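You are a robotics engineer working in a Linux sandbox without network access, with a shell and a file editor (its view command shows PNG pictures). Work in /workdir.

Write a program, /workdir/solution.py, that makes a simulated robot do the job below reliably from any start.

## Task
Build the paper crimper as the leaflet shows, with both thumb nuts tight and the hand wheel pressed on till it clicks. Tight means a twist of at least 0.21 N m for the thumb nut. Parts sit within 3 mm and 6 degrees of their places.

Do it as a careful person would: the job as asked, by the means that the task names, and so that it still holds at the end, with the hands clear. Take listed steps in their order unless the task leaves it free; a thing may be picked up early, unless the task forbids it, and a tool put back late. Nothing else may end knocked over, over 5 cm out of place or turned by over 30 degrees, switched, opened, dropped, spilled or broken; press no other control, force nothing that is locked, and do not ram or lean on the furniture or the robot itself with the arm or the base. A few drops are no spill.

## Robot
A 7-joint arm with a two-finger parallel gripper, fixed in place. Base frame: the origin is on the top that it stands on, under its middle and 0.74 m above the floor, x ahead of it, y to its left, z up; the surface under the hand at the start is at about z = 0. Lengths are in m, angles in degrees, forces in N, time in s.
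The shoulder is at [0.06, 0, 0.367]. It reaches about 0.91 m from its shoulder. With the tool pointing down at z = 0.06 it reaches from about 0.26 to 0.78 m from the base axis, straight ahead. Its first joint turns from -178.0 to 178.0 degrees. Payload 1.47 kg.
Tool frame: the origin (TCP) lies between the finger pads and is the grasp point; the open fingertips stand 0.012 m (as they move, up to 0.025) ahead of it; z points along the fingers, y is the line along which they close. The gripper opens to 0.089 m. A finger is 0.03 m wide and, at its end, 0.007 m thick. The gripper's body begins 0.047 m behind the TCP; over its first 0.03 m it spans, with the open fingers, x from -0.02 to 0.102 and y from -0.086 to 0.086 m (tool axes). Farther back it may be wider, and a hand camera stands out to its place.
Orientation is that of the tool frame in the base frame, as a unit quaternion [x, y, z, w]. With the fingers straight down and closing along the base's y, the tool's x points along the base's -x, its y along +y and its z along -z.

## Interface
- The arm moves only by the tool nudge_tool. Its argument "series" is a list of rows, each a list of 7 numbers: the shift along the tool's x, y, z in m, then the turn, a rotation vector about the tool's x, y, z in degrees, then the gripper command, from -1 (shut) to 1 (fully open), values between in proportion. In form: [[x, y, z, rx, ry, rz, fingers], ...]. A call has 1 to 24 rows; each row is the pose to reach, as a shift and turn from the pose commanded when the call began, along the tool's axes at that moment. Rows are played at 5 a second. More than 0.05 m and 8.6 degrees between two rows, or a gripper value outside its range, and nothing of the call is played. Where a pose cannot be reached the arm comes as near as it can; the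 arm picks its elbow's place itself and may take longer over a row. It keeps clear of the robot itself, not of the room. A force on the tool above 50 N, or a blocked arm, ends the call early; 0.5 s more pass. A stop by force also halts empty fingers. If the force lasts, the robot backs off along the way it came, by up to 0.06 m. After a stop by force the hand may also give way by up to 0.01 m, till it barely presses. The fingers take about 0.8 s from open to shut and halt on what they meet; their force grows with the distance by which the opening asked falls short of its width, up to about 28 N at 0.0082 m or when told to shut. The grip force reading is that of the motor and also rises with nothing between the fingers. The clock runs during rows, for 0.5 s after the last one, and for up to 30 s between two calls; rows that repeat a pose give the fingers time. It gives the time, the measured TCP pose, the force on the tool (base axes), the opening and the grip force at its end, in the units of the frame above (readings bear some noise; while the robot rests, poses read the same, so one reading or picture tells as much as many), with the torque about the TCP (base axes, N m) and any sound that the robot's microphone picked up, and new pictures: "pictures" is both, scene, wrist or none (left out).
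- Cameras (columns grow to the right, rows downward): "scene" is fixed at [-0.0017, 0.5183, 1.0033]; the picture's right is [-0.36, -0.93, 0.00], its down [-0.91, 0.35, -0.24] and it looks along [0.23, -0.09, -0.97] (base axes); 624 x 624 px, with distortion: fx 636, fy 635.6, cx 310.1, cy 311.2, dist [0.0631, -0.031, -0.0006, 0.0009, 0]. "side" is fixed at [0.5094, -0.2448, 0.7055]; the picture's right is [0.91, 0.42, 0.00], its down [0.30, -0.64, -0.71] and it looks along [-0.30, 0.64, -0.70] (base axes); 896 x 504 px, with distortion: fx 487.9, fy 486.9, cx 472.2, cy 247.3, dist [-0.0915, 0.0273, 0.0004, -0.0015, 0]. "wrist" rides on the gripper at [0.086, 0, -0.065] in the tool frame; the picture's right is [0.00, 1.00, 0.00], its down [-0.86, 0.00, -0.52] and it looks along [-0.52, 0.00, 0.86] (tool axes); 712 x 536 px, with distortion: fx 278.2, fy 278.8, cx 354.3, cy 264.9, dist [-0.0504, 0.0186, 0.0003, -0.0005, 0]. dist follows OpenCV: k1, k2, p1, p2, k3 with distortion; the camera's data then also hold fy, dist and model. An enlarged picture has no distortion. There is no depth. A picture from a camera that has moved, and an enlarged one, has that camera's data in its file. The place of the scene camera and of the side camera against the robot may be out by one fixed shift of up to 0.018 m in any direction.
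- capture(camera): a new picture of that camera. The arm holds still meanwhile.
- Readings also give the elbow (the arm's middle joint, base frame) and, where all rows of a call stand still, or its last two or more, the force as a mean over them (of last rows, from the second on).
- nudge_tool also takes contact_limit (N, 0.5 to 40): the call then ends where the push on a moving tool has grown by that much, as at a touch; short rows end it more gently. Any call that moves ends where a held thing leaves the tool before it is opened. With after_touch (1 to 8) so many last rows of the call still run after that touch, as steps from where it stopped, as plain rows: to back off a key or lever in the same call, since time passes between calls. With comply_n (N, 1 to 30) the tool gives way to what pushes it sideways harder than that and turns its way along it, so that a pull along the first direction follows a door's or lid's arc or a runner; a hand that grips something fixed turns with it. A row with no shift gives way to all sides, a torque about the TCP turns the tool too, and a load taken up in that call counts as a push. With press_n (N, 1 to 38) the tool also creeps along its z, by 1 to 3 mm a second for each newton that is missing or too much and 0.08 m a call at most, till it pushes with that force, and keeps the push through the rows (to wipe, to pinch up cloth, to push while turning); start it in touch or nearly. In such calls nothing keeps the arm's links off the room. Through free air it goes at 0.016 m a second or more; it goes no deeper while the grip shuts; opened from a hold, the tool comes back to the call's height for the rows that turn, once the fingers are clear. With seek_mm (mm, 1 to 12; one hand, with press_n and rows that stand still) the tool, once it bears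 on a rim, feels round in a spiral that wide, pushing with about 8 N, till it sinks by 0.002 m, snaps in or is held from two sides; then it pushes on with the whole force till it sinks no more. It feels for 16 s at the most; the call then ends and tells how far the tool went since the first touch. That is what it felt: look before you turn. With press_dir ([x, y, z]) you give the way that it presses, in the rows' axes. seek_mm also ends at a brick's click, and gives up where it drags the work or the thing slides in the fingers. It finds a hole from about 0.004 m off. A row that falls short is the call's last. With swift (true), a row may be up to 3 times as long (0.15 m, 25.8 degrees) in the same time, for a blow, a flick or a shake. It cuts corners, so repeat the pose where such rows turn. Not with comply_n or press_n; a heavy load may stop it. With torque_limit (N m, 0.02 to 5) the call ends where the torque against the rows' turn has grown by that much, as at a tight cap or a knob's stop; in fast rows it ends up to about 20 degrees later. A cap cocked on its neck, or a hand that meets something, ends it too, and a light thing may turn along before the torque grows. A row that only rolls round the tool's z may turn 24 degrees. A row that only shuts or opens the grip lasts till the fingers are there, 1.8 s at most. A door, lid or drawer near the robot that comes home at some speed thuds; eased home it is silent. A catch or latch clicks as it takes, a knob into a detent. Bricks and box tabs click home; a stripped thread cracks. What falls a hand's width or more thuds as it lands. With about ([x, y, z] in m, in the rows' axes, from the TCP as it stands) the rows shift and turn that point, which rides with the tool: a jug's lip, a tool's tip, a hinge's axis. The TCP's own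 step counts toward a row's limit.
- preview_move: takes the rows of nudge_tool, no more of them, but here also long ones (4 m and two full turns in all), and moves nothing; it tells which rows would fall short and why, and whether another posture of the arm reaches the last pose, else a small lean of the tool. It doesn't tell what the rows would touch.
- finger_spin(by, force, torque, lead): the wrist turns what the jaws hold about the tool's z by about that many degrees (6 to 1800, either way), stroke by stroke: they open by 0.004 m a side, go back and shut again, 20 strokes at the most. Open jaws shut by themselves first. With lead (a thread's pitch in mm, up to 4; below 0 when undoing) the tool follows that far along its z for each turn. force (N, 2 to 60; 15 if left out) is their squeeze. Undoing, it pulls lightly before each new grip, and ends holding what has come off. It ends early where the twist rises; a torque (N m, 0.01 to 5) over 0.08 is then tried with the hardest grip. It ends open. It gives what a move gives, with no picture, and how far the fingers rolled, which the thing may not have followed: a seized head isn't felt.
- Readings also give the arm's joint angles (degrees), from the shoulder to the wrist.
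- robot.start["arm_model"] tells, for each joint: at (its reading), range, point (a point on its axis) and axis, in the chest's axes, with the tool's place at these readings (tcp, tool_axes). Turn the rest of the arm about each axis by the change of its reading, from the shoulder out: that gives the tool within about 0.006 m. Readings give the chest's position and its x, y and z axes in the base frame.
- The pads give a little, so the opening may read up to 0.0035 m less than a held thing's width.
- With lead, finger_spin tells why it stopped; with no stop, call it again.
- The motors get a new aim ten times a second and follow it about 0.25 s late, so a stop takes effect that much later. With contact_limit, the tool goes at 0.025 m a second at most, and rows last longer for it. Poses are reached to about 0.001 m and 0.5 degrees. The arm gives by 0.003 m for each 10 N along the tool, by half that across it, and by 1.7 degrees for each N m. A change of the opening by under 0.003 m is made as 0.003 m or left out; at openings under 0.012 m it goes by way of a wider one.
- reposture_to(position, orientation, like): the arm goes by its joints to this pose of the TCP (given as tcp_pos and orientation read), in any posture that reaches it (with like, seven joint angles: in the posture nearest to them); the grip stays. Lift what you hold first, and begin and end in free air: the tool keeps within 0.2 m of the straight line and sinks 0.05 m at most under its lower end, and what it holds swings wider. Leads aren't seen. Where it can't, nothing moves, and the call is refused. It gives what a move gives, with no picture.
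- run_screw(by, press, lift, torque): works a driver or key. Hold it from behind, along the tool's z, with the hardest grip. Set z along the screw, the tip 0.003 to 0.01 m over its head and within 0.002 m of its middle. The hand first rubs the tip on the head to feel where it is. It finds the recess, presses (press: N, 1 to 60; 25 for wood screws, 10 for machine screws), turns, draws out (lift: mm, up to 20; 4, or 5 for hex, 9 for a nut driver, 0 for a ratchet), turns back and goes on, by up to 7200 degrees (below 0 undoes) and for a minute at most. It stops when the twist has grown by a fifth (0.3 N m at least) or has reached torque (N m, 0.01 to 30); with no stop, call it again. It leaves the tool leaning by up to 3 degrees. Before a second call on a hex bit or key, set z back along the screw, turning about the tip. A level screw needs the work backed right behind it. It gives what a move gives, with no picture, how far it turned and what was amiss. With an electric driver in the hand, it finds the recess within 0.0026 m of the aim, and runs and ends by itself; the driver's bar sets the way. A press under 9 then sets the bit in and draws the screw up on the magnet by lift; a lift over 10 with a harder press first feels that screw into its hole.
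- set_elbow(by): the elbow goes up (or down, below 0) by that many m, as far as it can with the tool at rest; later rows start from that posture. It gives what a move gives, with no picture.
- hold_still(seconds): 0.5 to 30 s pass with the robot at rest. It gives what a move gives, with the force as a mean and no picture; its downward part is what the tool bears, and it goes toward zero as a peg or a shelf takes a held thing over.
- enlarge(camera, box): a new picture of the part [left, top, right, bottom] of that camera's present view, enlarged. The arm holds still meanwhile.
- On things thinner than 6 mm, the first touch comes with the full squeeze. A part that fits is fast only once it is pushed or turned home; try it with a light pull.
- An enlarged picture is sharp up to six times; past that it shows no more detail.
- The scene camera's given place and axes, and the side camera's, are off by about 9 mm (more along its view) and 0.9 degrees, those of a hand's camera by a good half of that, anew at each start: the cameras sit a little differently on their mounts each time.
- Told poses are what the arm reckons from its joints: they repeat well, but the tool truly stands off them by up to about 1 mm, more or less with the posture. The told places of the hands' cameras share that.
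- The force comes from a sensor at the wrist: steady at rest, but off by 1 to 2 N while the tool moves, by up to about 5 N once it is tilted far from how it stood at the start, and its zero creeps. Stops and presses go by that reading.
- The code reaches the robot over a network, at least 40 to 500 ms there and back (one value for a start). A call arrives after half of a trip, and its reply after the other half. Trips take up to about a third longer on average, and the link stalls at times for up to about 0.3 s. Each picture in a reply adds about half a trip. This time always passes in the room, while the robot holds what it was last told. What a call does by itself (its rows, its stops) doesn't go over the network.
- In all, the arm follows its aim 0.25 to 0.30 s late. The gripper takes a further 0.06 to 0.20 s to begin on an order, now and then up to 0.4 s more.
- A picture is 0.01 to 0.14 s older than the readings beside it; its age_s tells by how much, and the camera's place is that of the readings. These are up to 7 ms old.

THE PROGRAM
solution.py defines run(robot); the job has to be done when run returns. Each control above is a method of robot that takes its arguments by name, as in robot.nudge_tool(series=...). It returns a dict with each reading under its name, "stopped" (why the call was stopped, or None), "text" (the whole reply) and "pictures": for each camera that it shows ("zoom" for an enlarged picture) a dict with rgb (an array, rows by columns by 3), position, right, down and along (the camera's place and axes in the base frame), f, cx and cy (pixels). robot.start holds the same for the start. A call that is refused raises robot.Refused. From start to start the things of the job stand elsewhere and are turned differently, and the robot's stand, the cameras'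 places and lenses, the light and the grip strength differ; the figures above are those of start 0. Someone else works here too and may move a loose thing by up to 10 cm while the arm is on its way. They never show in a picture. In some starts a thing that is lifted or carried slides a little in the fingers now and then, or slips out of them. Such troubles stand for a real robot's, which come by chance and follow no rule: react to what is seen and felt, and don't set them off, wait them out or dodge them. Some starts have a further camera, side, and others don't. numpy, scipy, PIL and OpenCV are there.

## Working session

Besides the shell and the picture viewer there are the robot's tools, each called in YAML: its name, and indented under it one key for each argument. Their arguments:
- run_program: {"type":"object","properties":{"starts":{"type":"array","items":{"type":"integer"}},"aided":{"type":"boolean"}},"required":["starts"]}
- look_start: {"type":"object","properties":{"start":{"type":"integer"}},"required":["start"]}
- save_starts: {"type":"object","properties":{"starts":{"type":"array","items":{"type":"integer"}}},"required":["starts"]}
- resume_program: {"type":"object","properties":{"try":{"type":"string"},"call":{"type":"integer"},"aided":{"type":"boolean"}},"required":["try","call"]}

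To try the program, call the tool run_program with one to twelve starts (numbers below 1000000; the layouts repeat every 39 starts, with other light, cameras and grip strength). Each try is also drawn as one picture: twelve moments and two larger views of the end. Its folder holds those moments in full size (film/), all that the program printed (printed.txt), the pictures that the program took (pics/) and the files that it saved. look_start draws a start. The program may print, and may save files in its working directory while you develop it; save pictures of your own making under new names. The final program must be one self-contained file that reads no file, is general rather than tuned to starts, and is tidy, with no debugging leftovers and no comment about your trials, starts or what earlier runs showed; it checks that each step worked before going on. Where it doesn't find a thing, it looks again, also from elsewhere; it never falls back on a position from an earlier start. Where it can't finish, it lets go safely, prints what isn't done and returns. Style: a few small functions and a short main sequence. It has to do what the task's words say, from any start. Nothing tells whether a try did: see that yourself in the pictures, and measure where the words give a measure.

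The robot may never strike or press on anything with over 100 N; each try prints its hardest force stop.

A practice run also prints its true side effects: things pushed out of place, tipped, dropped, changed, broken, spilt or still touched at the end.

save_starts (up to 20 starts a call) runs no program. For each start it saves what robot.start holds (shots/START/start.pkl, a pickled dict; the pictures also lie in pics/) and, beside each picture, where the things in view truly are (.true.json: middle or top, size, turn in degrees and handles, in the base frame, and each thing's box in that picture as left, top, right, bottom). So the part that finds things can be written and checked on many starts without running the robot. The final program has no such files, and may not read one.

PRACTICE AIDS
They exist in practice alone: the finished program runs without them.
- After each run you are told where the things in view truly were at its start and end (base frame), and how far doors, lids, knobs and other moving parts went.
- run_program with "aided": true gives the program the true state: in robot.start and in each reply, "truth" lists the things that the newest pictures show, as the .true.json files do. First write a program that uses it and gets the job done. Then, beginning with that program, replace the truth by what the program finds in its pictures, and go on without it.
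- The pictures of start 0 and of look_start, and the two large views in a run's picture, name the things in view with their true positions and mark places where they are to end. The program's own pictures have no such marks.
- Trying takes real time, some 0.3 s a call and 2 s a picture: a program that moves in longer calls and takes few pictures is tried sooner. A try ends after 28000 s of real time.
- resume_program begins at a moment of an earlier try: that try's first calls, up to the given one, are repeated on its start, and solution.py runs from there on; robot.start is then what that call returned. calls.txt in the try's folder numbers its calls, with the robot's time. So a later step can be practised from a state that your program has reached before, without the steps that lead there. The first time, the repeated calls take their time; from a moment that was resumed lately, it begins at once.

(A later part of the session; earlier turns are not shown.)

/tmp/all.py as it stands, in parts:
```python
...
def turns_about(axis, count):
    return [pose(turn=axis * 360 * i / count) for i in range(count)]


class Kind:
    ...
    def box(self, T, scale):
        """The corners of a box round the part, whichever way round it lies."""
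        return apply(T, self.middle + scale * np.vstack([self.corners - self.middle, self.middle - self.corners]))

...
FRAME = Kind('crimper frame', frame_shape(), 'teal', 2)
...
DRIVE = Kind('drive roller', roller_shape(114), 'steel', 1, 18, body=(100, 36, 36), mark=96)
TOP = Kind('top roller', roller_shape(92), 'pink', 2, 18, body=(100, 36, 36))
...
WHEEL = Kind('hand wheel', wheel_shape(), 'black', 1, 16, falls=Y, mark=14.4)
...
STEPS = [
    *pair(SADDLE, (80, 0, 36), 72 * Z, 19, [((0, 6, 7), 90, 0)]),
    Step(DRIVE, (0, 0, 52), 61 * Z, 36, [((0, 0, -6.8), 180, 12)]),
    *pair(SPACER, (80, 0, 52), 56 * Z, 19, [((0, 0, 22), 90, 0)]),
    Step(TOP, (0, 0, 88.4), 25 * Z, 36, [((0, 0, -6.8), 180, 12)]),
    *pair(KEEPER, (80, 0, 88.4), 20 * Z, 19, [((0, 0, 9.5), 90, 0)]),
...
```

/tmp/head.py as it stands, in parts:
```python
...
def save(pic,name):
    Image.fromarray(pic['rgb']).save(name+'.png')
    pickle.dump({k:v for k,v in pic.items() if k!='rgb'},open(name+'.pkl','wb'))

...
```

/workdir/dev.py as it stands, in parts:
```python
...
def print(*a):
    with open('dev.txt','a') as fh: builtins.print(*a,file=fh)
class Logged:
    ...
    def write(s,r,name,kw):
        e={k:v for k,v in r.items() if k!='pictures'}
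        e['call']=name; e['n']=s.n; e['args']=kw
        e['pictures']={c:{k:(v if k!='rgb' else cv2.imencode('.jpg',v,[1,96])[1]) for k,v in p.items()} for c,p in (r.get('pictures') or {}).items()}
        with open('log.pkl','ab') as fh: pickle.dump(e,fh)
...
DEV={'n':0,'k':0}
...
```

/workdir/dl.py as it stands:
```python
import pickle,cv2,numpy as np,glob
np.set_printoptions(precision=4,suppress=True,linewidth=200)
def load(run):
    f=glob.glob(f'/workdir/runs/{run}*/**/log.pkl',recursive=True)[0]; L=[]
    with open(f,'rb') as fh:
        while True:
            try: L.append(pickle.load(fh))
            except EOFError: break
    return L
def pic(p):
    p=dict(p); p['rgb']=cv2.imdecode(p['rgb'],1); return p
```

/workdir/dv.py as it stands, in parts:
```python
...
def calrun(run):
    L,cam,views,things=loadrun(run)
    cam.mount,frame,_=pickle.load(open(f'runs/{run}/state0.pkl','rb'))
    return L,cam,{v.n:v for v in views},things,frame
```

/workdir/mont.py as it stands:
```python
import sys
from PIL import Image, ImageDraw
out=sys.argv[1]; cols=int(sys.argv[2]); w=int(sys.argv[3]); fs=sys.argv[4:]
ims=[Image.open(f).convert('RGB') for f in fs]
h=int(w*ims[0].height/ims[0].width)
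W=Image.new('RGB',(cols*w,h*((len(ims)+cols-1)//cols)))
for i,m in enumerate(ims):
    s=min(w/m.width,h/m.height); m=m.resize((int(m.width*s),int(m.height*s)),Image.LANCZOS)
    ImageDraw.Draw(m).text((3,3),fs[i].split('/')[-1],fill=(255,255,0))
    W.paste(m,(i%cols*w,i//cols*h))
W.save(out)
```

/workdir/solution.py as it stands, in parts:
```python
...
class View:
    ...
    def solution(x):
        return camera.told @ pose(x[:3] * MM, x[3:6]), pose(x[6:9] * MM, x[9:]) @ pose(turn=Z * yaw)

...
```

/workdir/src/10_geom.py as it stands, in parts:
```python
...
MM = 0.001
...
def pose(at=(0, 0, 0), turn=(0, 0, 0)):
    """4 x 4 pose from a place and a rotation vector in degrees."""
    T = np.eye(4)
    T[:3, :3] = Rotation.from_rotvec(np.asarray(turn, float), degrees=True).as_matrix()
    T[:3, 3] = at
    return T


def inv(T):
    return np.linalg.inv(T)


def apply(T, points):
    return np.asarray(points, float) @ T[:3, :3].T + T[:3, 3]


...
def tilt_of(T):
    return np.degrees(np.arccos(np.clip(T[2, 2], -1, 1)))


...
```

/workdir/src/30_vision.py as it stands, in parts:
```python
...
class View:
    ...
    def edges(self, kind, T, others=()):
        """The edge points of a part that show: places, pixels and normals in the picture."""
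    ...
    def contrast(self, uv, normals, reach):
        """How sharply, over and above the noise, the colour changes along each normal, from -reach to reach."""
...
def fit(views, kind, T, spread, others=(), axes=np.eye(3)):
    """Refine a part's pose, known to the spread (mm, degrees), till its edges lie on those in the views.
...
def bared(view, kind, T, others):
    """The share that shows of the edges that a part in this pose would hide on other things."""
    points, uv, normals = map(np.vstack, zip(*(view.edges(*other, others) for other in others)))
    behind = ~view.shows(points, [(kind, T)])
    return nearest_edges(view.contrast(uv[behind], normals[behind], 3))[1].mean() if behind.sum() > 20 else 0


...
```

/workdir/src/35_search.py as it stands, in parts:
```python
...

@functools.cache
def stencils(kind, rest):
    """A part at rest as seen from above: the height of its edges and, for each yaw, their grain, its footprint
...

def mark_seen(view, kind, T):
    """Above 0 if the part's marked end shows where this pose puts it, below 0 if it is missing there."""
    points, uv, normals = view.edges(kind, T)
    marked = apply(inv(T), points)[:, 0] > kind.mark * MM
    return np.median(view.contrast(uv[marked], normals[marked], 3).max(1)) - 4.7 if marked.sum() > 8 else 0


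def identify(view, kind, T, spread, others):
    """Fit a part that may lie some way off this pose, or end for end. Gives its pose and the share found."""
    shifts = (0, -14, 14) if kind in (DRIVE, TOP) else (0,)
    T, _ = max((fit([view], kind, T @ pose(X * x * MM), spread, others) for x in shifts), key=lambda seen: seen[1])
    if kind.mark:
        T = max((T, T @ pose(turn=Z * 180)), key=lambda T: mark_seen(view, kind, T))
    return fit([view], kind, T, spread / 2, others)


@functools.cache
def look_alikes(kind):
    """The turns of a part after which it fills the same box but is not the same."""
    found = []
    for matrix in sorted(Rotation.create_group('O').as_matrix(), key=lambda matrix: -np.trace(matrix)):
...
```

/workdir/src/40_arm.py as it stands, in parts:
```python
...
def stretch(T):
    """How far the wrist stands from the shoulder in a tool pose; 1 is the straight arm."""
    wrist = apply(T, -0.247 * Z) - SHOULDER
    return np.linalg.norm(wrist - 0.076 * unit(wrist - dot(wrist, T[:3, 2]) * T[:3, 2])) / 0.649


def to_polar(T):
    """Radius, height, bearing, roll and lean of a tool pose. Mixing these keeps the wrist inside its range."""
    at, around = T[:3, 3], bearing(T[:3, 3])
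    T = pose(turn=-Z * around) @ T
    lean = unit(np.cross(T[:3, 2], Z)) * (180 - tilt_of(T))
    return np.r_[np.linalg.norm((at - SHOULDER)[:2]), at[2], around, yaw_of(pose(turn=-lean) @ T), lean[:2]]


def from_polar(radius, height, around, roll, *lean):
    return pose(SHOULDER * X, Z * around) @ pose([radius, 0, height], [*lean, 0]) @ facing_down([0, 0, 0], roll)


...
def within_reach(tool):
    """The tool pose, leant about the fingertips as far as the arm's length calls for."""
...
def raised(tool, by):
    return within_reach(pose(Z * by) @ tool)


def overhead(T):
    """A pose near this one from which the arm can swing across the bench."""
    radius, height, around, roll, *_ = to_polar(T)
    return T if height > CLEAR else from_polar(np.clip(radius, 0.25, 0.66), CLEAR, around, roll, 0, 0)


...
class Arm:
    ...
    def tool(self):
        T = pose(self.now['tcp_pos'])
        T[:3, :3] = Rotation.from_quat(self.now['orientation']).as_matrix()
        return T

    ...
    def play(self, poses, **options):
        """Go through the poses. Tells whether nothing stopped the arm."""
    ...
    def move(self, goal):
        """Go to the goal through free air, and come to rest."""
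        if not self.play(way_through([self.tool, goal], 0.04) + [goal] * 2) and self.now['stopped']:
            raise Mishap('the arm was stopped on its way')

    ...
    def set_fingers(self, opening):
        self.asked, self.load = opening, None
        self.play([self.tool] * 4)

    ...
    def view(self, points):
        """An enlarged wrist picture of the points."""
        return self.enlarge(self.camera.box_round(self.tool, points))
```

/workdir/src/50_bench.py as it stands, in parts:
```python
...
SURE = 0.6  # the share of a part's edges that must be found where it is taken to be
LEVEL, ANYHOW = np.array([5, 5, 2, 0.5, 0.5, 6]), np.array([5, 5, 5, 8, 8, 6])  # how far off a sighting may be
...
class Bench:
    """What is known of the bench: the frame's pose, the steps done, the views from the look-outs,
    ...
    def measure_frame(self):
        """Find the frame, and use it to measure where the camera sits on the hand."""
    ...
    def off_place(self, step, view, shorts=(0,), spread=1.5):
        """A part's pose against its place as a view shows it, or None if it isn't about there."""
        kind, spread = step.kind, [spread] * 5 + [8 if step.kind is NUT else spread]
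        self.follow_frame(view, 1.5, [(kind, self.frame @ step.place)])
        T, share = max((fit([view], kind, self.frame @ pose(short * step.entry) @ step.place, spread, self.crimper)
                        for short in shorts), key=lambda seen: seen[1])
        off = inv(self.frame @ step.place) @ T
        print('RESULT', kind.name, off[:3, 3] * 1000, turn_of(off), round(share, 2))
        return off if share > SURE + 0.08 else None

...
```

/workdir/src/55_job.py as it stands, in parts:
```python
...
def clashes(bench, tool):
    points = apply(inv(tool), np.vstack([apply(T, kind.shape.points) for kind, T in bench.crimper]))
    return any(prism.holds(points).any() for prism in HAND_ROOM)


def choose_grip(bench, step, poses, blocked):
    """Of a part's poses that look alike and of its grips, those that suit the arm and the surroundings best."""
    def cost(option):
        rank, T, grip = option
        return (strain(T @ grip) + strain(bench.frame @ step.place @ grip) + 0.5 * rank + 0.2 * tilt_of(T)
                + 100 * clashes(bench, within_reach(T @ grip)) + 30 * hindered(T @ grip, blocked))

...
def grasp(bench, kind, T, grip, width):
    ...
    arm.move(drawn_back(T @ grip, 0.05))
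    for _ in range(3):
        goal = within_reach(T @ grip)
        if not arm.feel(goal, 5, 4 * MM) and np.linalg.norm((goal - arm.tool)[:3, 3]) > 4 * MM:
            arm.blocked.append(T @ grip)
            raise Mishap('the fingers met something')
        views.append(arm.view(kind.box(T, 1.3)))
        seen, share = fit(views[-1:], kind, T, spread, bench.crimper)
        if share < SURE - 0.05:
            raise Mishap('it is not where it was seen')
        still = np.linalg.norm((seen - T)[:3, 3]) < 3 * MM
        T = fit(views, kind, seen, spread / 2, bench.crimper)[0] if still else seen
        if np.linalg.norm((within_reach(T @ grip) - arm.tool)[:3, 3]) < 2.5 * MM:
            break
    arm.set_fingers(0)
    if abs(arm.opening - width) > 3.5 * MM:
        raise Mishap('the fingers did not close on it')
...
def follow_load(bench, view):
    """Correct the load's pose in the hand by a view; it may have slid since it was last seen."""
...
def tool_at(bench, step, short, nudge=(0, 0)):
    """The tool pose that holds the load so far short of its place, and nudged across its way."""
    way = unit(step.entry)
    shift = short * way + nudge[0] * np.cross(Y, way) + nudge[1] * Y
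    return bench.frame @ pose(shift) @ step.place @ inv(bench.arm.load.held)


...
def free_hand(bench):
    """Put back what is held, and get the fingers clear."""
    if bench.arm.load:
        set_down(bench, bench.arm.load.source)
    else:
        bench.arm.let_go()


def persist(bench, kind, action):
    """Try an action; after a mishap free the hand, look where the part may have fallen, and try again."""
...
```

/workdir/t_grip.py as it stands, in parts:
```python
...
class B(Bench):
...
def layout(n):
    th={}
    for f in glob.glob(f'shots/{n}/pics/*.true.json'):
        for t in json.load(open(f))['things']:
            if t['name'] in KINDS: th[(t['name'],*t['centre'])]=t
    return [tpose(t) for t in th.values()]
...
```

```bash
cd /workdir; python - <<'EOF'
import pickle,glob,numpy as np,collections
R=collections.defaultdict(list)
for f in glob.glob('/tmp/share*.pkl'):
    for k,v in pickle.load(open(f,'rb')).items(): R[k]+=v
print([(np.round(r[0][:2],2).tolist(),r[1][-6:]) for r in R['absent'] if r[0][0]>0.5])
print([(np.round(r[0][:2],2).tolist(),r[1][-6:]) for r in R['sits'] if r[0][1]>0.5])
EOF
for r in 018_start47 018_start53 018_start86; do echo $r; grep -E '^(RESULT|calib|MISHAP|==)' runs/$r/dev.txt | awk '/^==/{printf "\n%s %s |",$3,$NF; next} {printf " %s",$0}' | cut -c1-130 | head -15; done
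```

```text
[([0.58, 1.0], 'spacer'), ([0.59, 0.99], 'spacer'), ([0.54, 0.97], 'roller'), ([0.64, 1.0], 'keeper'), ([0.55, 1.0], 'keeper'), ([0.55, 1.0], 'spacer'), ([0.53, 0.96], 'roller'), ([0.5, 0.77], 'keeper'), ([0.85, 1.0], 'keeper'), ([0.66, 0.99], 'spacer'), ([0.51, 0.97], 'roller'), ([0.72, 1.0], 'keeper'), ([0.54, 0.98], ' table'), ([0.51, 0.99], 'spacer'), ([0.53, 0.99], 'roller'), ([0.61, 0.99], 'keeper'), ([0.55, 1.0], 'spacer'), ([0.55, 1.0], 'spacer'), ([0.5, 0.97], 'roller')]
[([0.78, 0.61], 'roller'), ([0.87, 0.52], 'roller'), ([0.97, 0.53], 'spacer'), ([0.92, 0.7], 'spacer'), ([0.67, 0.76], 'roller'), ([0.99, 0.52], 'spacer'), ([0.89, 0.56], 'roller'), ([0.89, 0.77], 'roller'), ([0.9, 0.57], 'roller'), ([0.96, 0.52], 'keeper'), ([0.85, 0.7], 'roller'), ([0.88, 0.62], 'roller'), ([0.95, 0.5], 'roller')]
018_start47
 calibration 1.6747865300098068
0 t=64.0 | RESULT brass saddle [ 0.35 -0.52 -0.5 ] [-0.4  -0.13 -0.2 ] 0.99
1 t=111.4 | RESULT brass saddle [ 0.24 -0.78 -0.08] [-0.02  0.18 -0.59] 1.0
2 t=160.4 | RESULT drive roller [-0.4   0.93 -0.03] [ 0.06  0.16 -0.13] 0.89
3 t=220.0 | RESULT white spacer [0.35 0.04 0.37] [ 0.06 -0.13 -0.02] 0.99
4 t=266.8 | RESULT white spacer [0.4  0.01 0.45] [-0.15 -0.04 -0.19] 1.0
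5 t=315.2 | RESULT top roller [-1.01  0.57  0.45] [-0.03  0.45  0.01] 0.91
6 t=365.5 | RESULT black keeper [-0.06 -0.05 -0.19] [0.04 0.09 0.16] 0.96
7 t=414.8 | RESULT black keeper [ 0.33 -0.44 -0.26] [-0.27 -0.04  0.14] 0.96
8 t=456.1 | RESULT feed table [-0.22  0.39  0.24] [-0.55  0.02 -0.11] 0.92
9 t=507.0 | RESULT feed table [0.17 0.33 0.23] [0.39 0.26 0.  ] 0.95
10 t=552.8 | RESULT crimper bridge [-0.52  0.68  0.13] [-0.16 -0.23 -0.17] 0.91
11 t=607.4 | RESULT thumb nut [-0.72  1.17  0.69] [-0.21 -0.19 -3.47] 0.99
12 t=810.6 | RESULT thumb nut [ 0.26 -0.28  0.6 ] [ 0.17 -0.02  3.85] 0.95
13 t=1027.6 | MISHAP it is not where it was seen RESULT hand wheel [ 6.39 -2.08  1.29] [ 0.54  4.93 -3.26] 0.39 MISHAP it is not w
018_start53
 calibration 1.6458270078787327
0 t=68.4 | RESULT brass saddle [ 0.13 -0.66 -0.62] [-0.6  -0.11  0.04] 0.95
1 t=119.3 | RESULT brass saddle [ 0.43 -0.11 -0.33] [-0.18  0.1  -0.01] 1.0
2 t=166.6 | RESULT drive roller [0.42 0.18 0.  ] [ 0.1  -0.39 -0.03] 0.69
3 t=258.4 | RESULT white spacer [0.05 0.15 0.76] [ 0.56 -0.13  0.21] 0.96
4 t=308.4 | RESULT white spacer [ 0.48 -0.13  0.83] [-0.21 -0.14 -0.03] 0.99
5 t=357.5 | RESULT top roller [-0.51 -0.62  0.06] [-0.04  0.07  0.12] 0.91
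6 t=413.4 | RESULT black keeper [ 0.3  -0.72 -0.13] [-0.   -0.    0.19] 0.94
7 t=466.2 | RESULT black keeper [ 0.1  -0.33 -0.63] [-0.52  0.16  0.68] 0.97
8 t=510.4 | RESULT feed table [-0.32  0.25  0.64] [-0.57 -0.17 -0.35] 0.91
9 t=562.9 | RESULT feed table [-0.46 -0.36  0.28] [-0.72  0.21  0.21] 0.93
10 t=607.1 | RESULT crimper bridge [0.48 0.59 0.23] [-0.16 -0.12 -0.05] 0.92
11 t=663.8 | RESULT thumb nut [ 0.23 -0.26  1.18] [-0.33 -0.32 -5.9 ] 0.97
12 t=866.4 | RESULT thumb nut [0.01 0.22 0.96] [ 0.08  0.02 -3.1 ] 0.99
13 t=1061.5 | MISHAP it is not where it was seen RESULT hand wheel [ 8.31  0.16 -0.64] [ 0.16  9.94 -0.53] 0.54 MISHAP it is not w
018_start86
 calibration 2.1353073547486967
0 t=68.7 | RESULT brass saddle [ 0.27 -0.8  -0.26] [-0.3  -0.01 -0.13] 0.99
1 t=119.2 | RESULT brass saddle [ 0.11 -0.11 -0.25] [ 0.1  -0.08 -0.47] 1.0
2 t=167.3 | RESULT drive roller [-0.23  0.16  0.12] [ 0.06  0.19 -0.25] 0.87
3 t=230.2 | RESULT white spacer [-0.09 -0.1   0.27] [ 0.15 -0.03 -0.09] 0.96
4 t=280.4 | RESULT white spacer [-0.15 -0.16  0.56] [-0.31  0.02 -0.27] 0.99
5 t=327.5 | RESULT top roller [-0.34  0.49 -0.04] [ 0.02 -0.09 -0.07] 0.89
6 t=381.1 | RESULT black keeper [ 0.34 -0.04 -0.5 ] [0.09 0.14 0.05] 1.0
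7 t=429.9 | RESULT black keeper [ 0.27 -0.34 -0.51] [-0.31  0.17  0.2 ] 1.0
8 t=474.2 | RESULT feed table [0.07 0.31 0.32] [-0.66 -0.01 -0.  ] 0.92
9 t=528.8 | RESULT feed table [ 0.31 -0.19  0.17] [ 0.73  0.35 -0.11] 0.97
10 t=571.2 | RESULT crimper bridge [-1.03  0.48 -0.2 ] [-0.29 -0.17  0.44] 0.92
11 t=630.0 | RESULT thumb nut [-0.34  0.75  0.42] [-0.22 -0.14 -4.57] 0.98
12 t=839.2 | RESULT thumb nut [-0.2  -0.22  0.96] [ 0.09 -0.14 -3.29] 0.99
13 t=1028.7 | MISHAP it is not where it was seen RESULT hand wheel [ 5.97 -0.52  1.95] [ 0.32  9.14 -5.91] 0.64 MISHAP it is not w
```

```bash
cd /workdir; python - <<'EOF'
p='src/35_search.py'; s=open(p).read()
a=s.index('def mark_seen'); b=s.index('@functools.cache\ndef look_alikes')
s=s[:a]+'''def mark_seen(view, kind, T):
    """Up to 1 if the part's marked end shows where this pose puts it, down to -1 if it is missing there."""
    points, uv, normals = view.edges(kind, T)
    marked = apply(inv(T), points)[:, 0] > kind.mark * MM
    if marked.sum() < 9:
        return 0
    return np.clip(np.median(view.contrast(uv[marked], normals[marked], 3).max(1)) / 4 - 1, -1, 1)


def identify(view, kind, T, spread, others):
    """Fit a part that may lie some way off this pose, or end for end. Gives its pose and the share found."""
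    shifts = (0, -14, 14) if kind in (DRIVE, TOP) else (0,)
    T, _ = max((fit([view], kind, T @ pose(X * x * MM), spread, others) for x in shifts), key=lambda seen: seen[1])
    if not kind.mark:
        return fit([view], kind, T, spread / 2, others)
    return max((fit([view], kind, T @ turn, spread / 2, others) for turn in turns_about(Z, 2)),
               key=lambda seen: seen[1] + 0.08 * mark_seen(view, kind, seen[0]))


'''+s[b:]
open(p,'w').write(s)
p='src/50_bench.py'; s=open(p).read()
s=s.replace("round(share, 2))\n        return off if share > SURE + 0.08 else None","round(share, 2), bared(view, kind, T, self.crimper))\n        return off if share > SURE and bared(view, kind, T, self.crimper) < 0.88 else None")
open(p,'w').write(s)
p='src/55_job.py'; s=open(p).read()
s=s.replace("0.2 * tilt_of(T)","12 * abs((T @ grip)[2, 1])").replace("if share < SURE - 0.05:","if share < SURE - 0.2:")
open(p,'w').write(s)
EOF
cat > /tmp/t.py <<'EOF'
import sys; sys.path.insert(0,'/workdir')
from t_grip import *
import re
for n in (0,5,8):
    parts=layout(n); b=B()
    fr=[T for k,T in parts if k is FRAME][0]
    b.frame=min((fr@t for t in FRAME.turns), key=lambda T: np.cross(T[:3,3],T[:3,0])[2])
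    out=[]
    for step in STEPS:
        for k,T in parts:
            if k is step.kind and k in (WHEEL,DRIVE,TOP):
                T2,g=choose_grip(b,step,[T@t for t in k.turns],[])
                a=within_reach(T2@g); p=b.frame@step.place@g
                out.append(f'{k.name[:2]}{"C"*clashes(b,a)}{"P"*clashes(b,p)}[{stretch(a):.2f},t{180-tilt_of(a):.0f},r{to_polar(a)[3]:.0f}|{stretch(p):.2f},t{180-tilt_of(p):.0f},r{to_polar(p)[3]:.0f}]')
        b.done.append(step)
    print(n,' '.join(out))
for run in ('018_start53','018_start86','018_start84'):
    L,cam,V,things,frame=calrun(run); txt=open(f'runs/{run}/dev.txt').read()
    for kind in (DRIVE,WHEEL):
        seen={}
        for m in re.finditer(r'\[(\d+)\] f (\w+) ([\d.]+) by \[.*?\] at \[(.*?)\] (\S+)',txt):
            at=np.array(m[4].split(),float)*MM
            if m[2]==kind.name.split()[1] and at[2]<0.035 and float(m[3])>0.7 and (kind is WHEEL or int(m[1])<150): seen.setdefault(int(m[1]),pose(at,Z*float(m[5])))
        out=[]
        for n,T in list(seen.items())[:8]:
            if np.cross(T[:3,3],T[:3,0])[2]>0: T=T@pose(turn=Z*180)
            r=[fit([V[n]],kind,T@t,LEVEL/2) for t in turns_about(Z,2)]
            out.append('%d:%.2f%+.1f/%.2f%+.1f'%(n,r[0][1],mark_seen(V[n],kind,r[0][0]),r[1][1],mark_seen(V[n],kind,r[1][0])))
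        print(run[-2:],kind.name[:5],*out)
EOF
timeout 500 python /tmp/t.py
```

```text
0 dr[0.27,t23,r57|0.41,t12,r25] to[0.38,t23,r66|0.40,t12,r25] ha[0.36,t4,r-86|0.41,t23,r-145]
5 dr[0.28,t23,r89|0.29,t12,r31] to[0.39,t23,r88|0.28,t12,r31] ha[0.41,t4,r-69|0.33,t23,r-133]
8 dr[0.29,t23,r71|0.37,t12,r38] to[0.39,t23,r76|0.36,t12,r38] ha[0.39,t4,r-78|0.42,t23,r-126]
53 drive 108:0.81+1.0/0.73-0.6 111:0.91+1.0/0.84-0.9 114:0.83+1.0/0.72-1.0
53 hand  445:0.87+1.0/0.76+0.0 448:0.99+1.0/0.81+0.0 466:0.82+1.0/0.71+0.0 469:0.91+1.0/0.66+0.0 473:0.96+0.0/0.74+1.0 477:0.94+0.0/0.59-0.8 492:0.84+1.0/0.72+0.0 495:0.92+1.0/0.66+0.0
86 drive 108:0.82+1.0/0.76-0.8 111:0.87+1.0/0.78-1.0 114:0.79+1.0/0.75-1.0
86 hand  427:0.92+1.0/0.91+0.0 430:0.95+1.0/0.83+0.0 448:0.88+0.0/0.64-0.7 451:0.94+1.0/0.80+0.0 455:0.96+0.0/0.71+0.0 459:0.87+0.0/0.57-0.8 475:0.86+0.0/0.62-0.7 478:0.95+1.0/0.82+0.0
84 drive 108:0.78+0.4/0.70-0.7 111:0.91+1.0/0.83-1.0 114:0.76+1.0/0.68-1.0
84 hand 
```

```bash
cd /workdir; python - <<'EOF'
from dl import *
for r in ('018_start47','018_start53','018_start84','018_start86'): print(r,load(r)[0]['tcp_pos'])
EOF
cat > drop.py <<'EOF'


# ---- dev: provoked drops
SCEN={}
def scen(robot): return SCEN.get(round(robot.start['tcp_pos'][0],4),{})
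def provoke(bench,step,sc):
    arm=bench.arm; rng=DEV.setdefault('rng',np.random.default_rng(sc.get('seed',0)))
    goal=raised(arm.tool,rng.uniform(*sc.get('up',(0,0.12))))
    if sc.get('tilt'): goal=goal@pose(turn=[rng.uniform(-1,1)*15,rng.uniform(0.6,1)*sc['tilt'],0])
    arm.move(goal)
    if sc.get('along'):
        a,b=to_polar(overhead(arm.tool)),to_polar(overhead(tool_at(bench,step,0.03))); arm.move(overhead(arm.tool)); arm.move(from_polar(*(a+(b-a)*rng.uniform(*sc['along']))))
    print('DROP',step.kind.name,arm.tool[:3,3]); load=arm.load
    arm.set_fingers(arm.opening+8*MM); arm.load=load; arm.asked=0; arm.play([arm.tool]*8); print('not dropped')
_fetch=fetch
def fetch(bench,step):
    _fetch(bench,step); sc=DEV['sc']; i=STEPS.index(step)
    if i in sc.get('steps',()) and i not in DEV.setdefault('dropped',set()):
        DEV['dropped'].add(i); provoke(bench,step,sc)
_turn_over=turn_over
def turn_over(bench,kind,T):
    print('TURN',kind.name,T[:3,3],T[2,:3]); _turn_over(bench,kind,T)
_job=run
def run(robot):
    DEV['sc']=sc=scen(robot)
    if not sc.get('only'): return _job(robot)
    bench=Bench(Arm(robot)); bench.measure_frame()
    for i in sc['steps']:
        step=STEPS[i]; print(f"== STEP {i} {step.kind.name} after call {DEV['n']} t={bench.arm.now['clock']}")
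        pickle.dump((bench.arm.camera.mount,bench.frame,0),open("state0.pkl",'wb'))
        try:
            persist(bench,step.kind,lambda again:fetch(bench,step)); print('RESULT recovered',step.kind.name)
            follow_load(bench,bench.arm.view(step.kind.box(bench.arm.tool@bench.arm.load.held,1.5)))
            src=bench.arm.load.source
            if bench.spot is not None and np.linalg.norm((src[:3,3]-bench.spot)[:2])<0.05: bench.arm.load.source=DEV['src'][step.kind]
        except Mishap as m: print('RESULT FAILED',m)
        free_hand(bench)
_grasp=grasp
def grasp(bench,kind,T,grip,width):
    DEV.setdefault('src',{}).setdefault(kind,T); _grasp(bench,kind,T,grip,width)
EOF
```

```text
018_start47 [0.4911, 0.2098, 0.2818]
018_start53 [0.2787, 0.3232, 0.2637]
018_start84 [0.1355, 0.3361, 0.2607]
018_start86 [0.4618, 0.0347, 0.3069]
```

```bash
cd /workdir; python - <<'EOF'
s=open('drop.py').read()
a=s.index('_job=run')
s=s[:a]+'''_job=run
def run(robot):
    DEV['sc']=sc=scen(robot)
    del STEPS[sc.get('until',14):]
    return _job(robot)
'''
open('drop.py','w').write(s)
EOF
cat > scen.py <<'EOF'
SCEN.update({0.2787:dict(steps=(9,10,13),seed=1), 0.4618:dict(steps=(12,),tilt=45,seed=2),
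 0.4911:dict(steps=(1,2,4,5,7),along=(0,0.6),until=8,seed=3), 0.1355:dict(steps=(1,4,7),tilt=50,up=(0,0.05),until=8,seed=4)})
EOF
cat > build.sh <<'EOF'
cat src/*.py dev.py "$@" > solution.py; OMP_NUM_THREADS=1 python -c "import solution; print(len(solution.STEPS))"; python names.py solution.py | grep undefined; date
EOF
sh build.sh drop.py scen.py
```

```text
14
undefined set()
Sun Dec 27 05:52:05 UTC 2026
```

run_program:
  starts: [47,84,86,53]
  aided: true

```text
start 47: the program ran to its end; ended at 847 s after 495 calls; force stops 0; side effects: crimper drive was dropped, not set down; crimper saddle1 was dropped, not set down; crimper idler was dropped, not set down; picture: runs/019_start47/film.png
truly, at the start (base frame, m): crimper frame middle [0.398, 0.079, 0.065], turned -129.0 degrees; brass saddle middle [0.587, 0.304, 0.012], turned -135.0 degrees; brass saddle middle [0.552, 0.17, 0.012], turned -135.0 degrees; white spacer middle [0.679, 0.297, 0.022], turned -135.0 degrees; white spacer middle [0.594, 0.212, 0.022], turned -135.0 degrees; black keeper middle [0.502, 0.219, 0.013], turned -135.0 degrees; black keeper middle [0.629, 0.346, 0.013], turned -135.0 degrees; drive roller middle [0.196, -0.081, 0.022], turned 134.0 degrees; top roller middle [0.254, -0.126, 0.022], turned 134.0 degrees; feed table middle [0.572, 0.392, 0.017], turned 59.0 degrees; feed table middle [0.625, 0.119, 0.022], turned -106.0 degrees; crimper bridge middle [0.33, -0.173, 0.018], turned -136.0 degrees; thumb nut middle [0.636, 0.255, 0.012], turned 135.0 degrees; thumb nut middle [0.544, 0.262, 0.012], turned 135.0 degrees; hand wheel middle [0.234, -0.262, 0.029], turned 134.0 degrees; bearing tray middle [0.622, 0.226, 0.006], turned -135.0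 degrees
truly, at the end (base frame, m): crimper frame middle [0.398, 0.079, 0.065], turned -129.0 degrees; brass saddle middle [0.348, 0.017, 0.044], turned -129.0 degrees; brass saddle middle [0.449, 0.142, 0.044], turned 51.0 degrees; white spacer middle [0.449, 0.142, 0.07], turned 51.0 degrees; white spacer middle [0.348, 0.017, 0.07], turned -129.0 degrees; black keeper middle [0.448, 0.142, 0.098], turned 51.0 degrees; black keeper middle [0.348, 0.017, 0.098], turned -129.0 degrees; drive roller middle [0.392, 0.071, 0.052], turned 141.0 degrees; top roller middle [0.399, 0.08, 0.088], turned 141.0 degrees; feed table middle [0.572, 0.392, 0.017], turned 59.0 degrees; feed table middle [0.625, 0.119, 0.022], turned -106.0 degrees; crimper bridge middle [0.33, -0.174, 0.018], turned -137.0 degrees; thumb nut middle [0.636, 0.255, 0.012], turned 135.0 degrees; thumb nut middle [0.544, 0.262, 0.012], turned 135.0 degrees; hand wheel middle [0.233, -0.262, 0.029], turned 134.0 degrees

start 84: the program ran to its end; ended at 1451 s after 839 calls; force stops 1, the hardest at 50 N; side effects: none; picture: runs/019_start84/film.png
truly, at the start (base frame, m): crimper frame middle [0.248, 0.237, 0.065], turned -91.0 degrees; brass saddle middle [0.21, 0.535, 0.012], turned -90.0 degrees; brass saddle middle [0.281, 0.415, 0.012], turned -90.0 degrees; white spacer middle [0.28, 0.595, 0.022], turned -90.0 degrees; white spacer middle [0.28, 0.475, 0.022], turned -90.0 degrees; black keeper middle [0.211, 0.415, 0.013], turned -90.0 degrees; black keeper middle [0.21, 0.595, 0.013], turned -90.0 degrees; drive roller middle [0.202, -0.02, 0.022], turned -180.0 degrees; top roller middle [0.275, -0.008, 0.022], turned -180.0 degrees; feed table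 middle [0.435, 0.608, 0.019], turned 174.0 degrees; feed table middle [0.36, 0.44, 0.022], turned -90.0 degrees; crimper bridge middle [0.361, 0.014, 0.018], turned -90.0 degrees; thumb nut middle [0.28, 0.535, 0.012], turned -180.0 degrees; thumb nut middle [0.21, 0.475, 0.012], turned -180.0 degrees; hand wheel middle [0.36, -0.117, 0.029], turned -180.0 degrees; bearing tray middle [0.29, 0.505, 0.006], turned -90.0 degrees
truly, at the end (base frame, m): crimper frame middle [0.248, 0.237, 0.065], turned -91.0 degrees; brass saddle middle [0.247, 0.157, 0.044], turned -91.0 degrees; brass saddle middle [0.249, 0.317, 0.044], turned 89.0 degrees; white spacer middle [0.247, 0.157, 0.07], turned -91.0 degrees; white spacer middle [0.249, 0.317, 0.07], turned 89.0 degrees; black keeper middle [0.234, 0.393, 0.013], turned 79.0 degrees; black keeper middle [0.247, 0.157, 0.098], turned -91.0 degrees; drive roller middle [0.248, 0.226, 0.052], turned 179.0 degrees; top roller middle [0.248, 0.237, 0.088], turned -1.0 degrees; feed table middle [0.435, 0.608, 0.019], turned 174.0 degrees; feed table middle [0.36, 0.44, 0.022], turned -90.0 degrees; crimper bridge middle [0.362, 0.014, 0.018], turned -90.0 degrees; thumb nut middle [0.28, 0.535, 0.012], turned -180.0 degrees; thumb nut middle [0.21, 0.475, 0.012], turned -180.0 degrees; hand wheel middle [0.364, -0.117, 0.029], turned -180.0 degrees; bearing tray middle [0.29, 0.505, 0.006], turned -90.0 degrees
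Stopped: with the black keeper, it is not where it was seen. Not fitted: black keeper.

start 86: the program ran to its end; ended at 1360 s after 704 calls; force stops 0; side effects: none; picture: runs/019_start86/film.png
truly, at the start (base frame, m): crimper frame middle [0.398, 0.079, 0.065], turned -129.0 degrees; brass saddle middle [0.587, 0.304, 0.012], turned -135.0 degrees; brass saddle middle [0.552, 0.17, 0.012], turned -135.0 degrees; white spacer middle [0.679, 0.297, 0.022], turned -135.0 degrees; white spacer middle [0.594, 0.212, 0.022], turned -135.0 degrees; black keeper middle [0.502, 0.219, 0.013], turned -135.0 degrees; black keeper middle [0.629, 0.346, 0.013], turned -135.0 degrees; drive roller middle [0.196, -0.081, 0.022], turned 134.0 degrees; top roller middle [0.254, -0.126, 0.022], turned 134.0 degrees; feed table middle [0.572, 0.392, 0.017], turned 59.0 degrees; feed table middle [0.625, 0.119, 0.022], turned -106.0 degrees; crimper bridge middle [0.33, -0.173, 0.018], turned -136.0 degrees; thumb nut middle [0.636, 0.255, 0.012], turned 135.0 degrees; thumb nut middle [0.544, 0.262, 0.012], turned 135.0 degrees; hand wheel middle [0.234, -0.262, 0.029], turned 134.0 degrees; crimper leaflet middle [0.651, -0.13, 0.133], turned -132.0 degrees
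truly, at the end (base frame, m): crimper frame middle [0.398, 0.079, 0.065], turned -129.0 degrees; brass saddle middle [0.348, 0.016, 0.044], turned -129.0 degrees; brass saddle middle [0.448, 0.141, 0.044], turned 51.0 degrees; white spacer middle [0.448, 0.141, 0.07], turned 51.0 degrees; white spacer middle [0.348, 0.016, 0.07], turned -129.0 degrees; black keeper middle [0.448, 0.141, 0.098], turned 51.0 degrees; black keeper middle [0.348, 0.016, 0.098], turned -129.0 degrees; drive roller middle [0.391, 0.07, 0.052], turned 141.0 degrees; top roller middle [0.397, 0.078, 0.088], turned 141.0 degrees; feed table middle [0.434, 0.051, 0.074], turned 51.0 degrees; feed table middle [0.364, 0.107, 0.074], turned -129.0 degrees; crimper bridge middle [0.399, 0.079, 0.122], turned -129.0 degrees; thumb nut middle [0.332, 0.029, 0.123], turned 46.0 degrees; thumb nut middle [0.646, 0.175, 0.017], turned -9.0 degrees; hand wheel middle [0.234, -0.262, 0.029], turned 134.0 degrees
Stopped: with the thumb nut, it is nowhere to be seen. Not fitted: thumb nut, hand wheel.

start 53: the program ran to its end; ended at 1370 s after 583 calls; force stops 0; side effects: none; picture: runs/019_start53/film.png
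truly, at the start (base frame, m): crimper frame middle [0.263, 0.241, 0.065], turned -90.0 degrees; brass saddle middle [0.2, 0.53, 0.012], turned -90.0 degrees; brass saddle middle [0.27, 0.41, 0.012], turned -90.0 degrees; white spacer middle [0.27, 0.59, 0.022], turned -90.0 degrees; white spacer middle [0.27, 0.47, 0.022], turned -90.0 degrees; black keeper middle [0.2, 0.41, 0.013], turned -90.0 degrees; black keeper middle [0.2, 0.59, 0.013], turned -90.0 degrees; drive roller middle [0.202, -0.019, 0.022], turned 179.0 degrees; top roller middle [0.275, -0.009, 0.022], turned 179.0 degrees; feed table middle [0.124, 0.499, 0.017], turned -63.0 degrees; feed table middle [0.381, 0.496, 0.022], turned -88.0 degrees; crimper bridge middle [0.362, 0.012, 0.018], turned -91.0 degrees; thumb nut middle [0.27, 0.53, 0.012], turned 180.0 degrees; thumb nut middle [0.2, 0.47, 0.012], turned 180.0 degrees; hand wheel middle [0.358, -0.119, 0.029], turned 179.0 degrees; bearing tray middle [0.28, 0.5, 0.006], turned -90.0 degrees
truly, at the end (base frame, m): crimper frame middle [0.263, 0.241, 0.065], turned -90.0 degrees; brass saddle middle [0.262, 0.16, 0.044], turned -90.0 degrees; brass saddle middle [0.263, 0.321, 0.044], turned 90.0 degrees; white spacer middle [0.262, 0.161, 0.07], turned -90.0 degrees; white spacer middle [0.263, 0.321, 0.07], turned 90.0 degrees; black keeper middle [0.263, 0.321, 0.098], turned 90.0 degrees; black keeper middle [0.262, 0.16, 0.098], turned -91.0 degrees; drive roller middle [0.263, 0.23, 0.052], turned 180.0 degrees; top roller middle [0.262, 0.24, 0.088], turned 0.0 degrees; feed table middle [0.307, 0.241, 0.074], turned -90.0 degrees; feed table middle [0.218, 0.241, 0.074], turned 89.0 degrees; crimper bridge middle [0.263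, 0.24, 0.122], turned -91.0 degrees; thumb nut middle [0.283, 0.32, 0.123], turned -94.0 degrees; thumb nut middle [0.242, 0.161, 0.123], turned 81.0 degrees; hand wheel middle [0.262, 0.132, 0.052], turned 0.0 degrees; bearing tray middle [0.28, 0.5, 0.006], turned -90.0 degrees
```

```bash
cd /workdir; cat > ev.sh <<'EOF'
# events of a run, compact
grep -E '^(RESULT|MISHAP|==|DROP|TURN|Stopped|Traceback|not dropped|real)|NOTE|repost t=[2-9][0-9]' runs/$1/dev.txt | sed -E 's/== STEP ([0-9]+) .* after call ([0-9]+) t=([0-9]+).*/\n#\1 @\2 t\3/; s/RESULT [a-z]+ [a-z]+ \[([^]]*)\] \[[^]]*\] ([0-9.]+) ([0-9.]{1,4}).*/R[\1]\2,\3/; s/MISHAP it /M:/; s/ +/ /g' | tr '\n' '|' | sed 's/||/\n/g' | awk -v all="$2" 'all!="" || /M:|DROP|NOTE|Trace|Stopped/' | cut -c1-${3:-900}
EOF
for r in 47 84 86 53; do echo "--- $r"; sh ev.sh 019_start$r; done
```

```text
--- 47
#1 @74 t112|DROP brass saddle [0.54 0.16 0.22]| [91] NOTE heard: thud|M:slipped out of the fingers|R[-0.19 3.84 72.74]0.36,0|R[ 0.45 -0.64 0. ]1.0,0
#2 @141 t227|DROP drive roller [ 0.33 -0.07 0.22]| [158] NOTE heard: thud|M:slipped out of the fingers|R[-2.7 1.84 32.15]0.32,0.92|R[-0.53 -0.21 -0.03]0.86,0.77
#4 @236 t407|DROP white spacer [0.6 0.24 0.22]| [253] NOTE heard: thud|M:slipped out of the fingers|R[-0.01 3.07 0.72]0.53,0.75|R[-0.05 -0.36 0.33]0.99,0.42
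#5 @301 t518|DROP top roller [ 0.28 -0.13 0.22]|M:slipped out of the fingers|R[-0.34 8.48 0.23]0.6,0.97|MISHAP the fingers met something|R[ 0. -5.65 1.82]0.57,0.97|R[-0.98 0.36 0.33]0.92,0.58
#7 @424 t724|DROP black keeper [0.5 0.21 0.22]| [441] NOTE heard: thud|M:slipped out of the fingers|R[-1.05 1.33 8.79]0.45,0.96|R[ 0.3 0.04 -0.28]1.0,0.28|real 1346.7135679721832|
--- 84
#1 @74 t121|DROP brass saddle [0.29 0.42 0.14]| [89] NOTE heard: thud|M:slipped out of the fingers|R[ 0.74 -0.6 71.25]0.38,0|R[0.45 0.19 0. ]1.0,0
#4 @199 t374|DROP white spacer [0.28 0.48 0.12]|M:slipped out of the fingers|R[0.44 2.87 0.18]0.48,0.92|R[0.33 0.57 0.24]0.97,0.5
#7 @359 t654|DROP black keeper [0.21 0.41 0.14]|M:slipped out of the fingers|R[ 0.12 2.29 22.88]0.35,0.79|M:is not where it was seen|R[ 0.13 2.45 21.94]0.37,0.78|M:is not where it was seen|R[ 0.52 3.08 21.51]0.39,0.87|M:is not where it was seen|R[ 0.33 2.58 21.43]0.38,0.82|MISHAP the arm was stopped on its way|R[ 0.79 3.57 21.54]0.36,0.84|M:is not where it was seen|Stopped: with the black keeper, it is not where it was seen. Not fitted: black keeper.|real 2338.568982362747|
--- 86
#12 @395 t864|DROP thumb nut [0.54 0.26 0.13]|M:slipped out of the fingers|R[ 1.1 -0.64 -0.2 ]0.29,0.60|M:is not where it was seen|R[ 0.09 -1.18 5.92]0.29,0.61|M:is not where it was seen|R[ 1.38 -0.42 -0.31]0.32,0.60|M:is not where it was seen|R[-0.39 -1.5 -0.13]0.29,0.57|M:is not where it was seen|R[ 1.36 -0.47 -0.05]0.29,0.60|M:is nowhere to be seen|Stopped: with the thumb nut, it is nowhere to be seen. Not fitted: thumb nut, hand wheel.|real 2298.3073728084564|
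--- 53
#9 @321 t581|DROP feed table [0.38 0.45 0.17]|M:slipped out of the fingers|R[ 0.11 -0.67 -4.08]0.42,0.87| [350] repost t=25.2 [ 23. -27. 31. 154. 36. 18. -26.] [-0.2 0.1 -0.2]|R[ 0.37 -0.41 0.56]0.95,0.12
#10 @384 t712|DROP crimper bridge [0.36 0.01 0.21]| [399] NOTE heard: thud|M:slipped out of the fingers|R[7.12 2.56 4.01]0.51,0.97|R[-0.79 0.34 0.25]0.9,0.21
#13 @513 t1237|DROP hand wheel [ 0.36 -0.13 0.12]|M:slipped out of the fingers|R[ 8.33 0.52 -0.62]0.51,0.78| [575] NOTE heard: snap|R[0.14 0.27 0.47]0.98,0.10|real 2427.14093708992|
```

```bash
cd /workdir; sed -n '/== STEP 7/,$p' runs/019_start84/dev.txt | grep -vE ' f frame|RESULT' | sed -E 's/ by \[[^]]*\]//; s/ +/ /g' | awk '{k=$1; if($2=="f"){ if(k==last && $4>best){best=$4; line=$0} else if(k!=last){ if(line)print line; best=$4; line=$0}; last=k} else {if(line)print line; line=""; last=""; print}}' | head -60 | cut -c1-110; grep -n 'STOP' runs/019_start84/dev.txt | tail -2 | cut -c1-250
```

```text
== STEP 7 black keeper after call 359 t=654.0
 [364] f keeper 0.86 at [211.1 414.6 3.3] 90.1
 [367] f keeper 1.00 at [209.9 414.7 3.5] -89.9
 [370] f keeper 0.93 at [209.9 415. 4. ] -89.8
DROP black keeper [0.21 0.41 0.14]
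MISHAP it slipped out of the fingers
 [388] f keeper 0.35 at [247.1 317.5 111.4] 89.5
 [389] repost t=11.3 [ 23. -27. 31. 153. 36. 18. -26.] [ 0.5 0.3 -0.2]
 [392] f keeper 0.37 at [472.8 280.5 20.7] 130.3
 [393] f keeper 0.41 at [642.8 212.3 19.3] -106.2
 [394] f keeper 0.43 at [489.3 297.6 3. ] 138.3
 [398] f keeper 0.45 at [700. 193.7 20.7] 103.3
 [399] f keeper 0.45 at [699.7 195.1 21.2] 104.4
 [400] f keeper 0.50 at [561.2 341.5 17.9] -2.4
 [404] f keeper 0.57 at [ 56.3 -109.8 3.3] -2.7
 [405] f keeper 0.29 at [ 231.2 -272.2 12.4] 11.0
 [406] f keeper 0.18 at [113.2 10.8 18.8] -107.3
 [410] f keeper 0.54 at [229.3 385. 21.1] -31.3
 [411] f keeper 0.50 at [490.9 174.2 17.4] 31.2
 [412] f keeper 0.45 at [535.8 245.5 19.3] 79.1
 [443] repost t=14.7 [-19. -26. -0. 141. -1. 64. 1.] [-0.1 0.7 0.2]
 [446] f keeper 0.50 at [ 65.6 -110.2 13.3] 178.6
 [447] f keeper 0.29 at [ 225.8 -294.8 16. ] 29.8
 [448] f keeper 0.22 at [ 208.2 -284.3 11.4] 115.9
 [452] f keeper 0.75 at [485.8 148.4 19. ] -171.5
 [455] f keeper 0.34 at [486.7 148.1 17.8] -176.5
 [459] f keeper 0.43 at [491. 147.5 17.5] -179.0
MISHAP it is not where it was seen
 [468] f keeper 0.37 at [246.8 317.3 110.4] 89.8
 [472] f keeper 0.34 at [218.1 384.8 18.7] 48.7
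 [473] f keeper 0.40 at [245.1 395. 22.6] -45.4
 [474] f keeper 0.49 at [131.7 11.8 12.9] -80.2
 [478] f keeper 0.56 at [ 52.5 -110.1 12.6] 174.2
 [479] f keeper 0.28 at [ 221.7 -280.9 2.5] 5.9
 [480] f keeper 0.31 at [ 218. -276.9 12.2] 26.4
 [484] f keeper 0.49 at [702.4 194.8 22. ] 102.5
 [485] f keeper 0.29 at [493.6 323. 18.3] 110.9
 [486] f keeper 0.48 at [561.5 342. 18.3] -2.7
 [490] f keeper 0.36 at [479.1 293.3 18.7] 35.7
 [491] f keeper 0.41 at [630.2 195.9 18.7] 149.3
 [492] f keeper 0.33 at [470. 292.6 3. ] 155.0
 [523] repost t=15.4 [ 15. -26. -0. 141. -0. 64. 0.] [ 0.6 -0.3 0. ]
 [526] f keeper 0.72 at [493.1 159.2 18.5] -84.1
 [529] f keeper 0.29 at [499.1 159.4 19.2] -82.4
 [533] f keeper 0.34 at [496.6 159.1 20.5] -83.7
MISHAP it is not where it was seen
 [542] f keeper 0.39 at [246.3 317.7 110. ] 89.8
 [546] f keeper 0.54 at [ 53. -109.7 11.8] 15.0
 [547] f keeper 0.53 at [ 63.5 -107.1 18.9] -2.8
 [548] f keeper 0.31 at [ 231.6 -279.6 14.5] -61.1
 [552] f keeper 0.46 at [698.5 193.9 20. ] 103.4
 [553] f keeper 0.59 at [489.5 174.7 21. ] 177.0
 [554] f keeper 0.43 at [692.2 191.6 22. ] 97.9
 [558] f keeper 0.38 at [258.4 354.9 19.2] 45.3
 [559] f keeper 0.66 at [482. 142.3 17.1] -173.7
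 [562] f keeper 0.34 at [486.9 145.9 15.9] -179.3
 [566] f keeper 0.46 at [486.1 150.6 15.4] -179.5
MISHAP it is not where it was seen
 [575] f keeper 0.38 at [246.8 317.6 109.9] 89.7
 [579] f keeper 0.32 at [268.4 356.5 22.1] -42.3
235:   [351] nudge_tool STOP stopped in row 3: the fo [-0.7, 0.6, -0.2] [-0.09, -0.09, 0.0]
700:   [699] nudge_tool STOP stopped in row 3: the force on the tool passed its limit at 50 N (the readings are from after the stop); the commanded pose is now the measured one [-5.0, 0.2, 0.7] [-0.04, -0.14, -0.01]
```

```bash
cd /workdir; python - <<'EOF'
from dv import *
for run,ns in (('019_start84',(409,410,471)),('019_start86',())):
    L,cam,V,things,frame=calrun(run)
    for n in ns: Image.fromarray(V[n].rgb).save(f'/tmp/v{n}.jpg')
    if ns: print([(e['n'],e['call'],e.get('tcp_pos')) for e in L[695:701]])
EOF
python mont.py /tmp/m.jpg 2 712 /tmp/v409.jpg /tmp/v410.jpg runs/019_start84/fit452keeper.jpg runs/019_start84/fit455keeper.jpg
```

```text
[(695, 'nudge_tool', [0.5797, 0.282, 0.1866]), (696, 'enlarge', None), (697, 'nudge_tool', [0.5793, 0.2719, 0.2003]), (698, 'reposture_to', [0.5849, 0.2553, 0.2201]), (699, 'nudge_tool', [0.5866, 0.2576, 0.2018]), (700, 'nudge_tool', [0.5867, 0.2575, 0.202])]
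```

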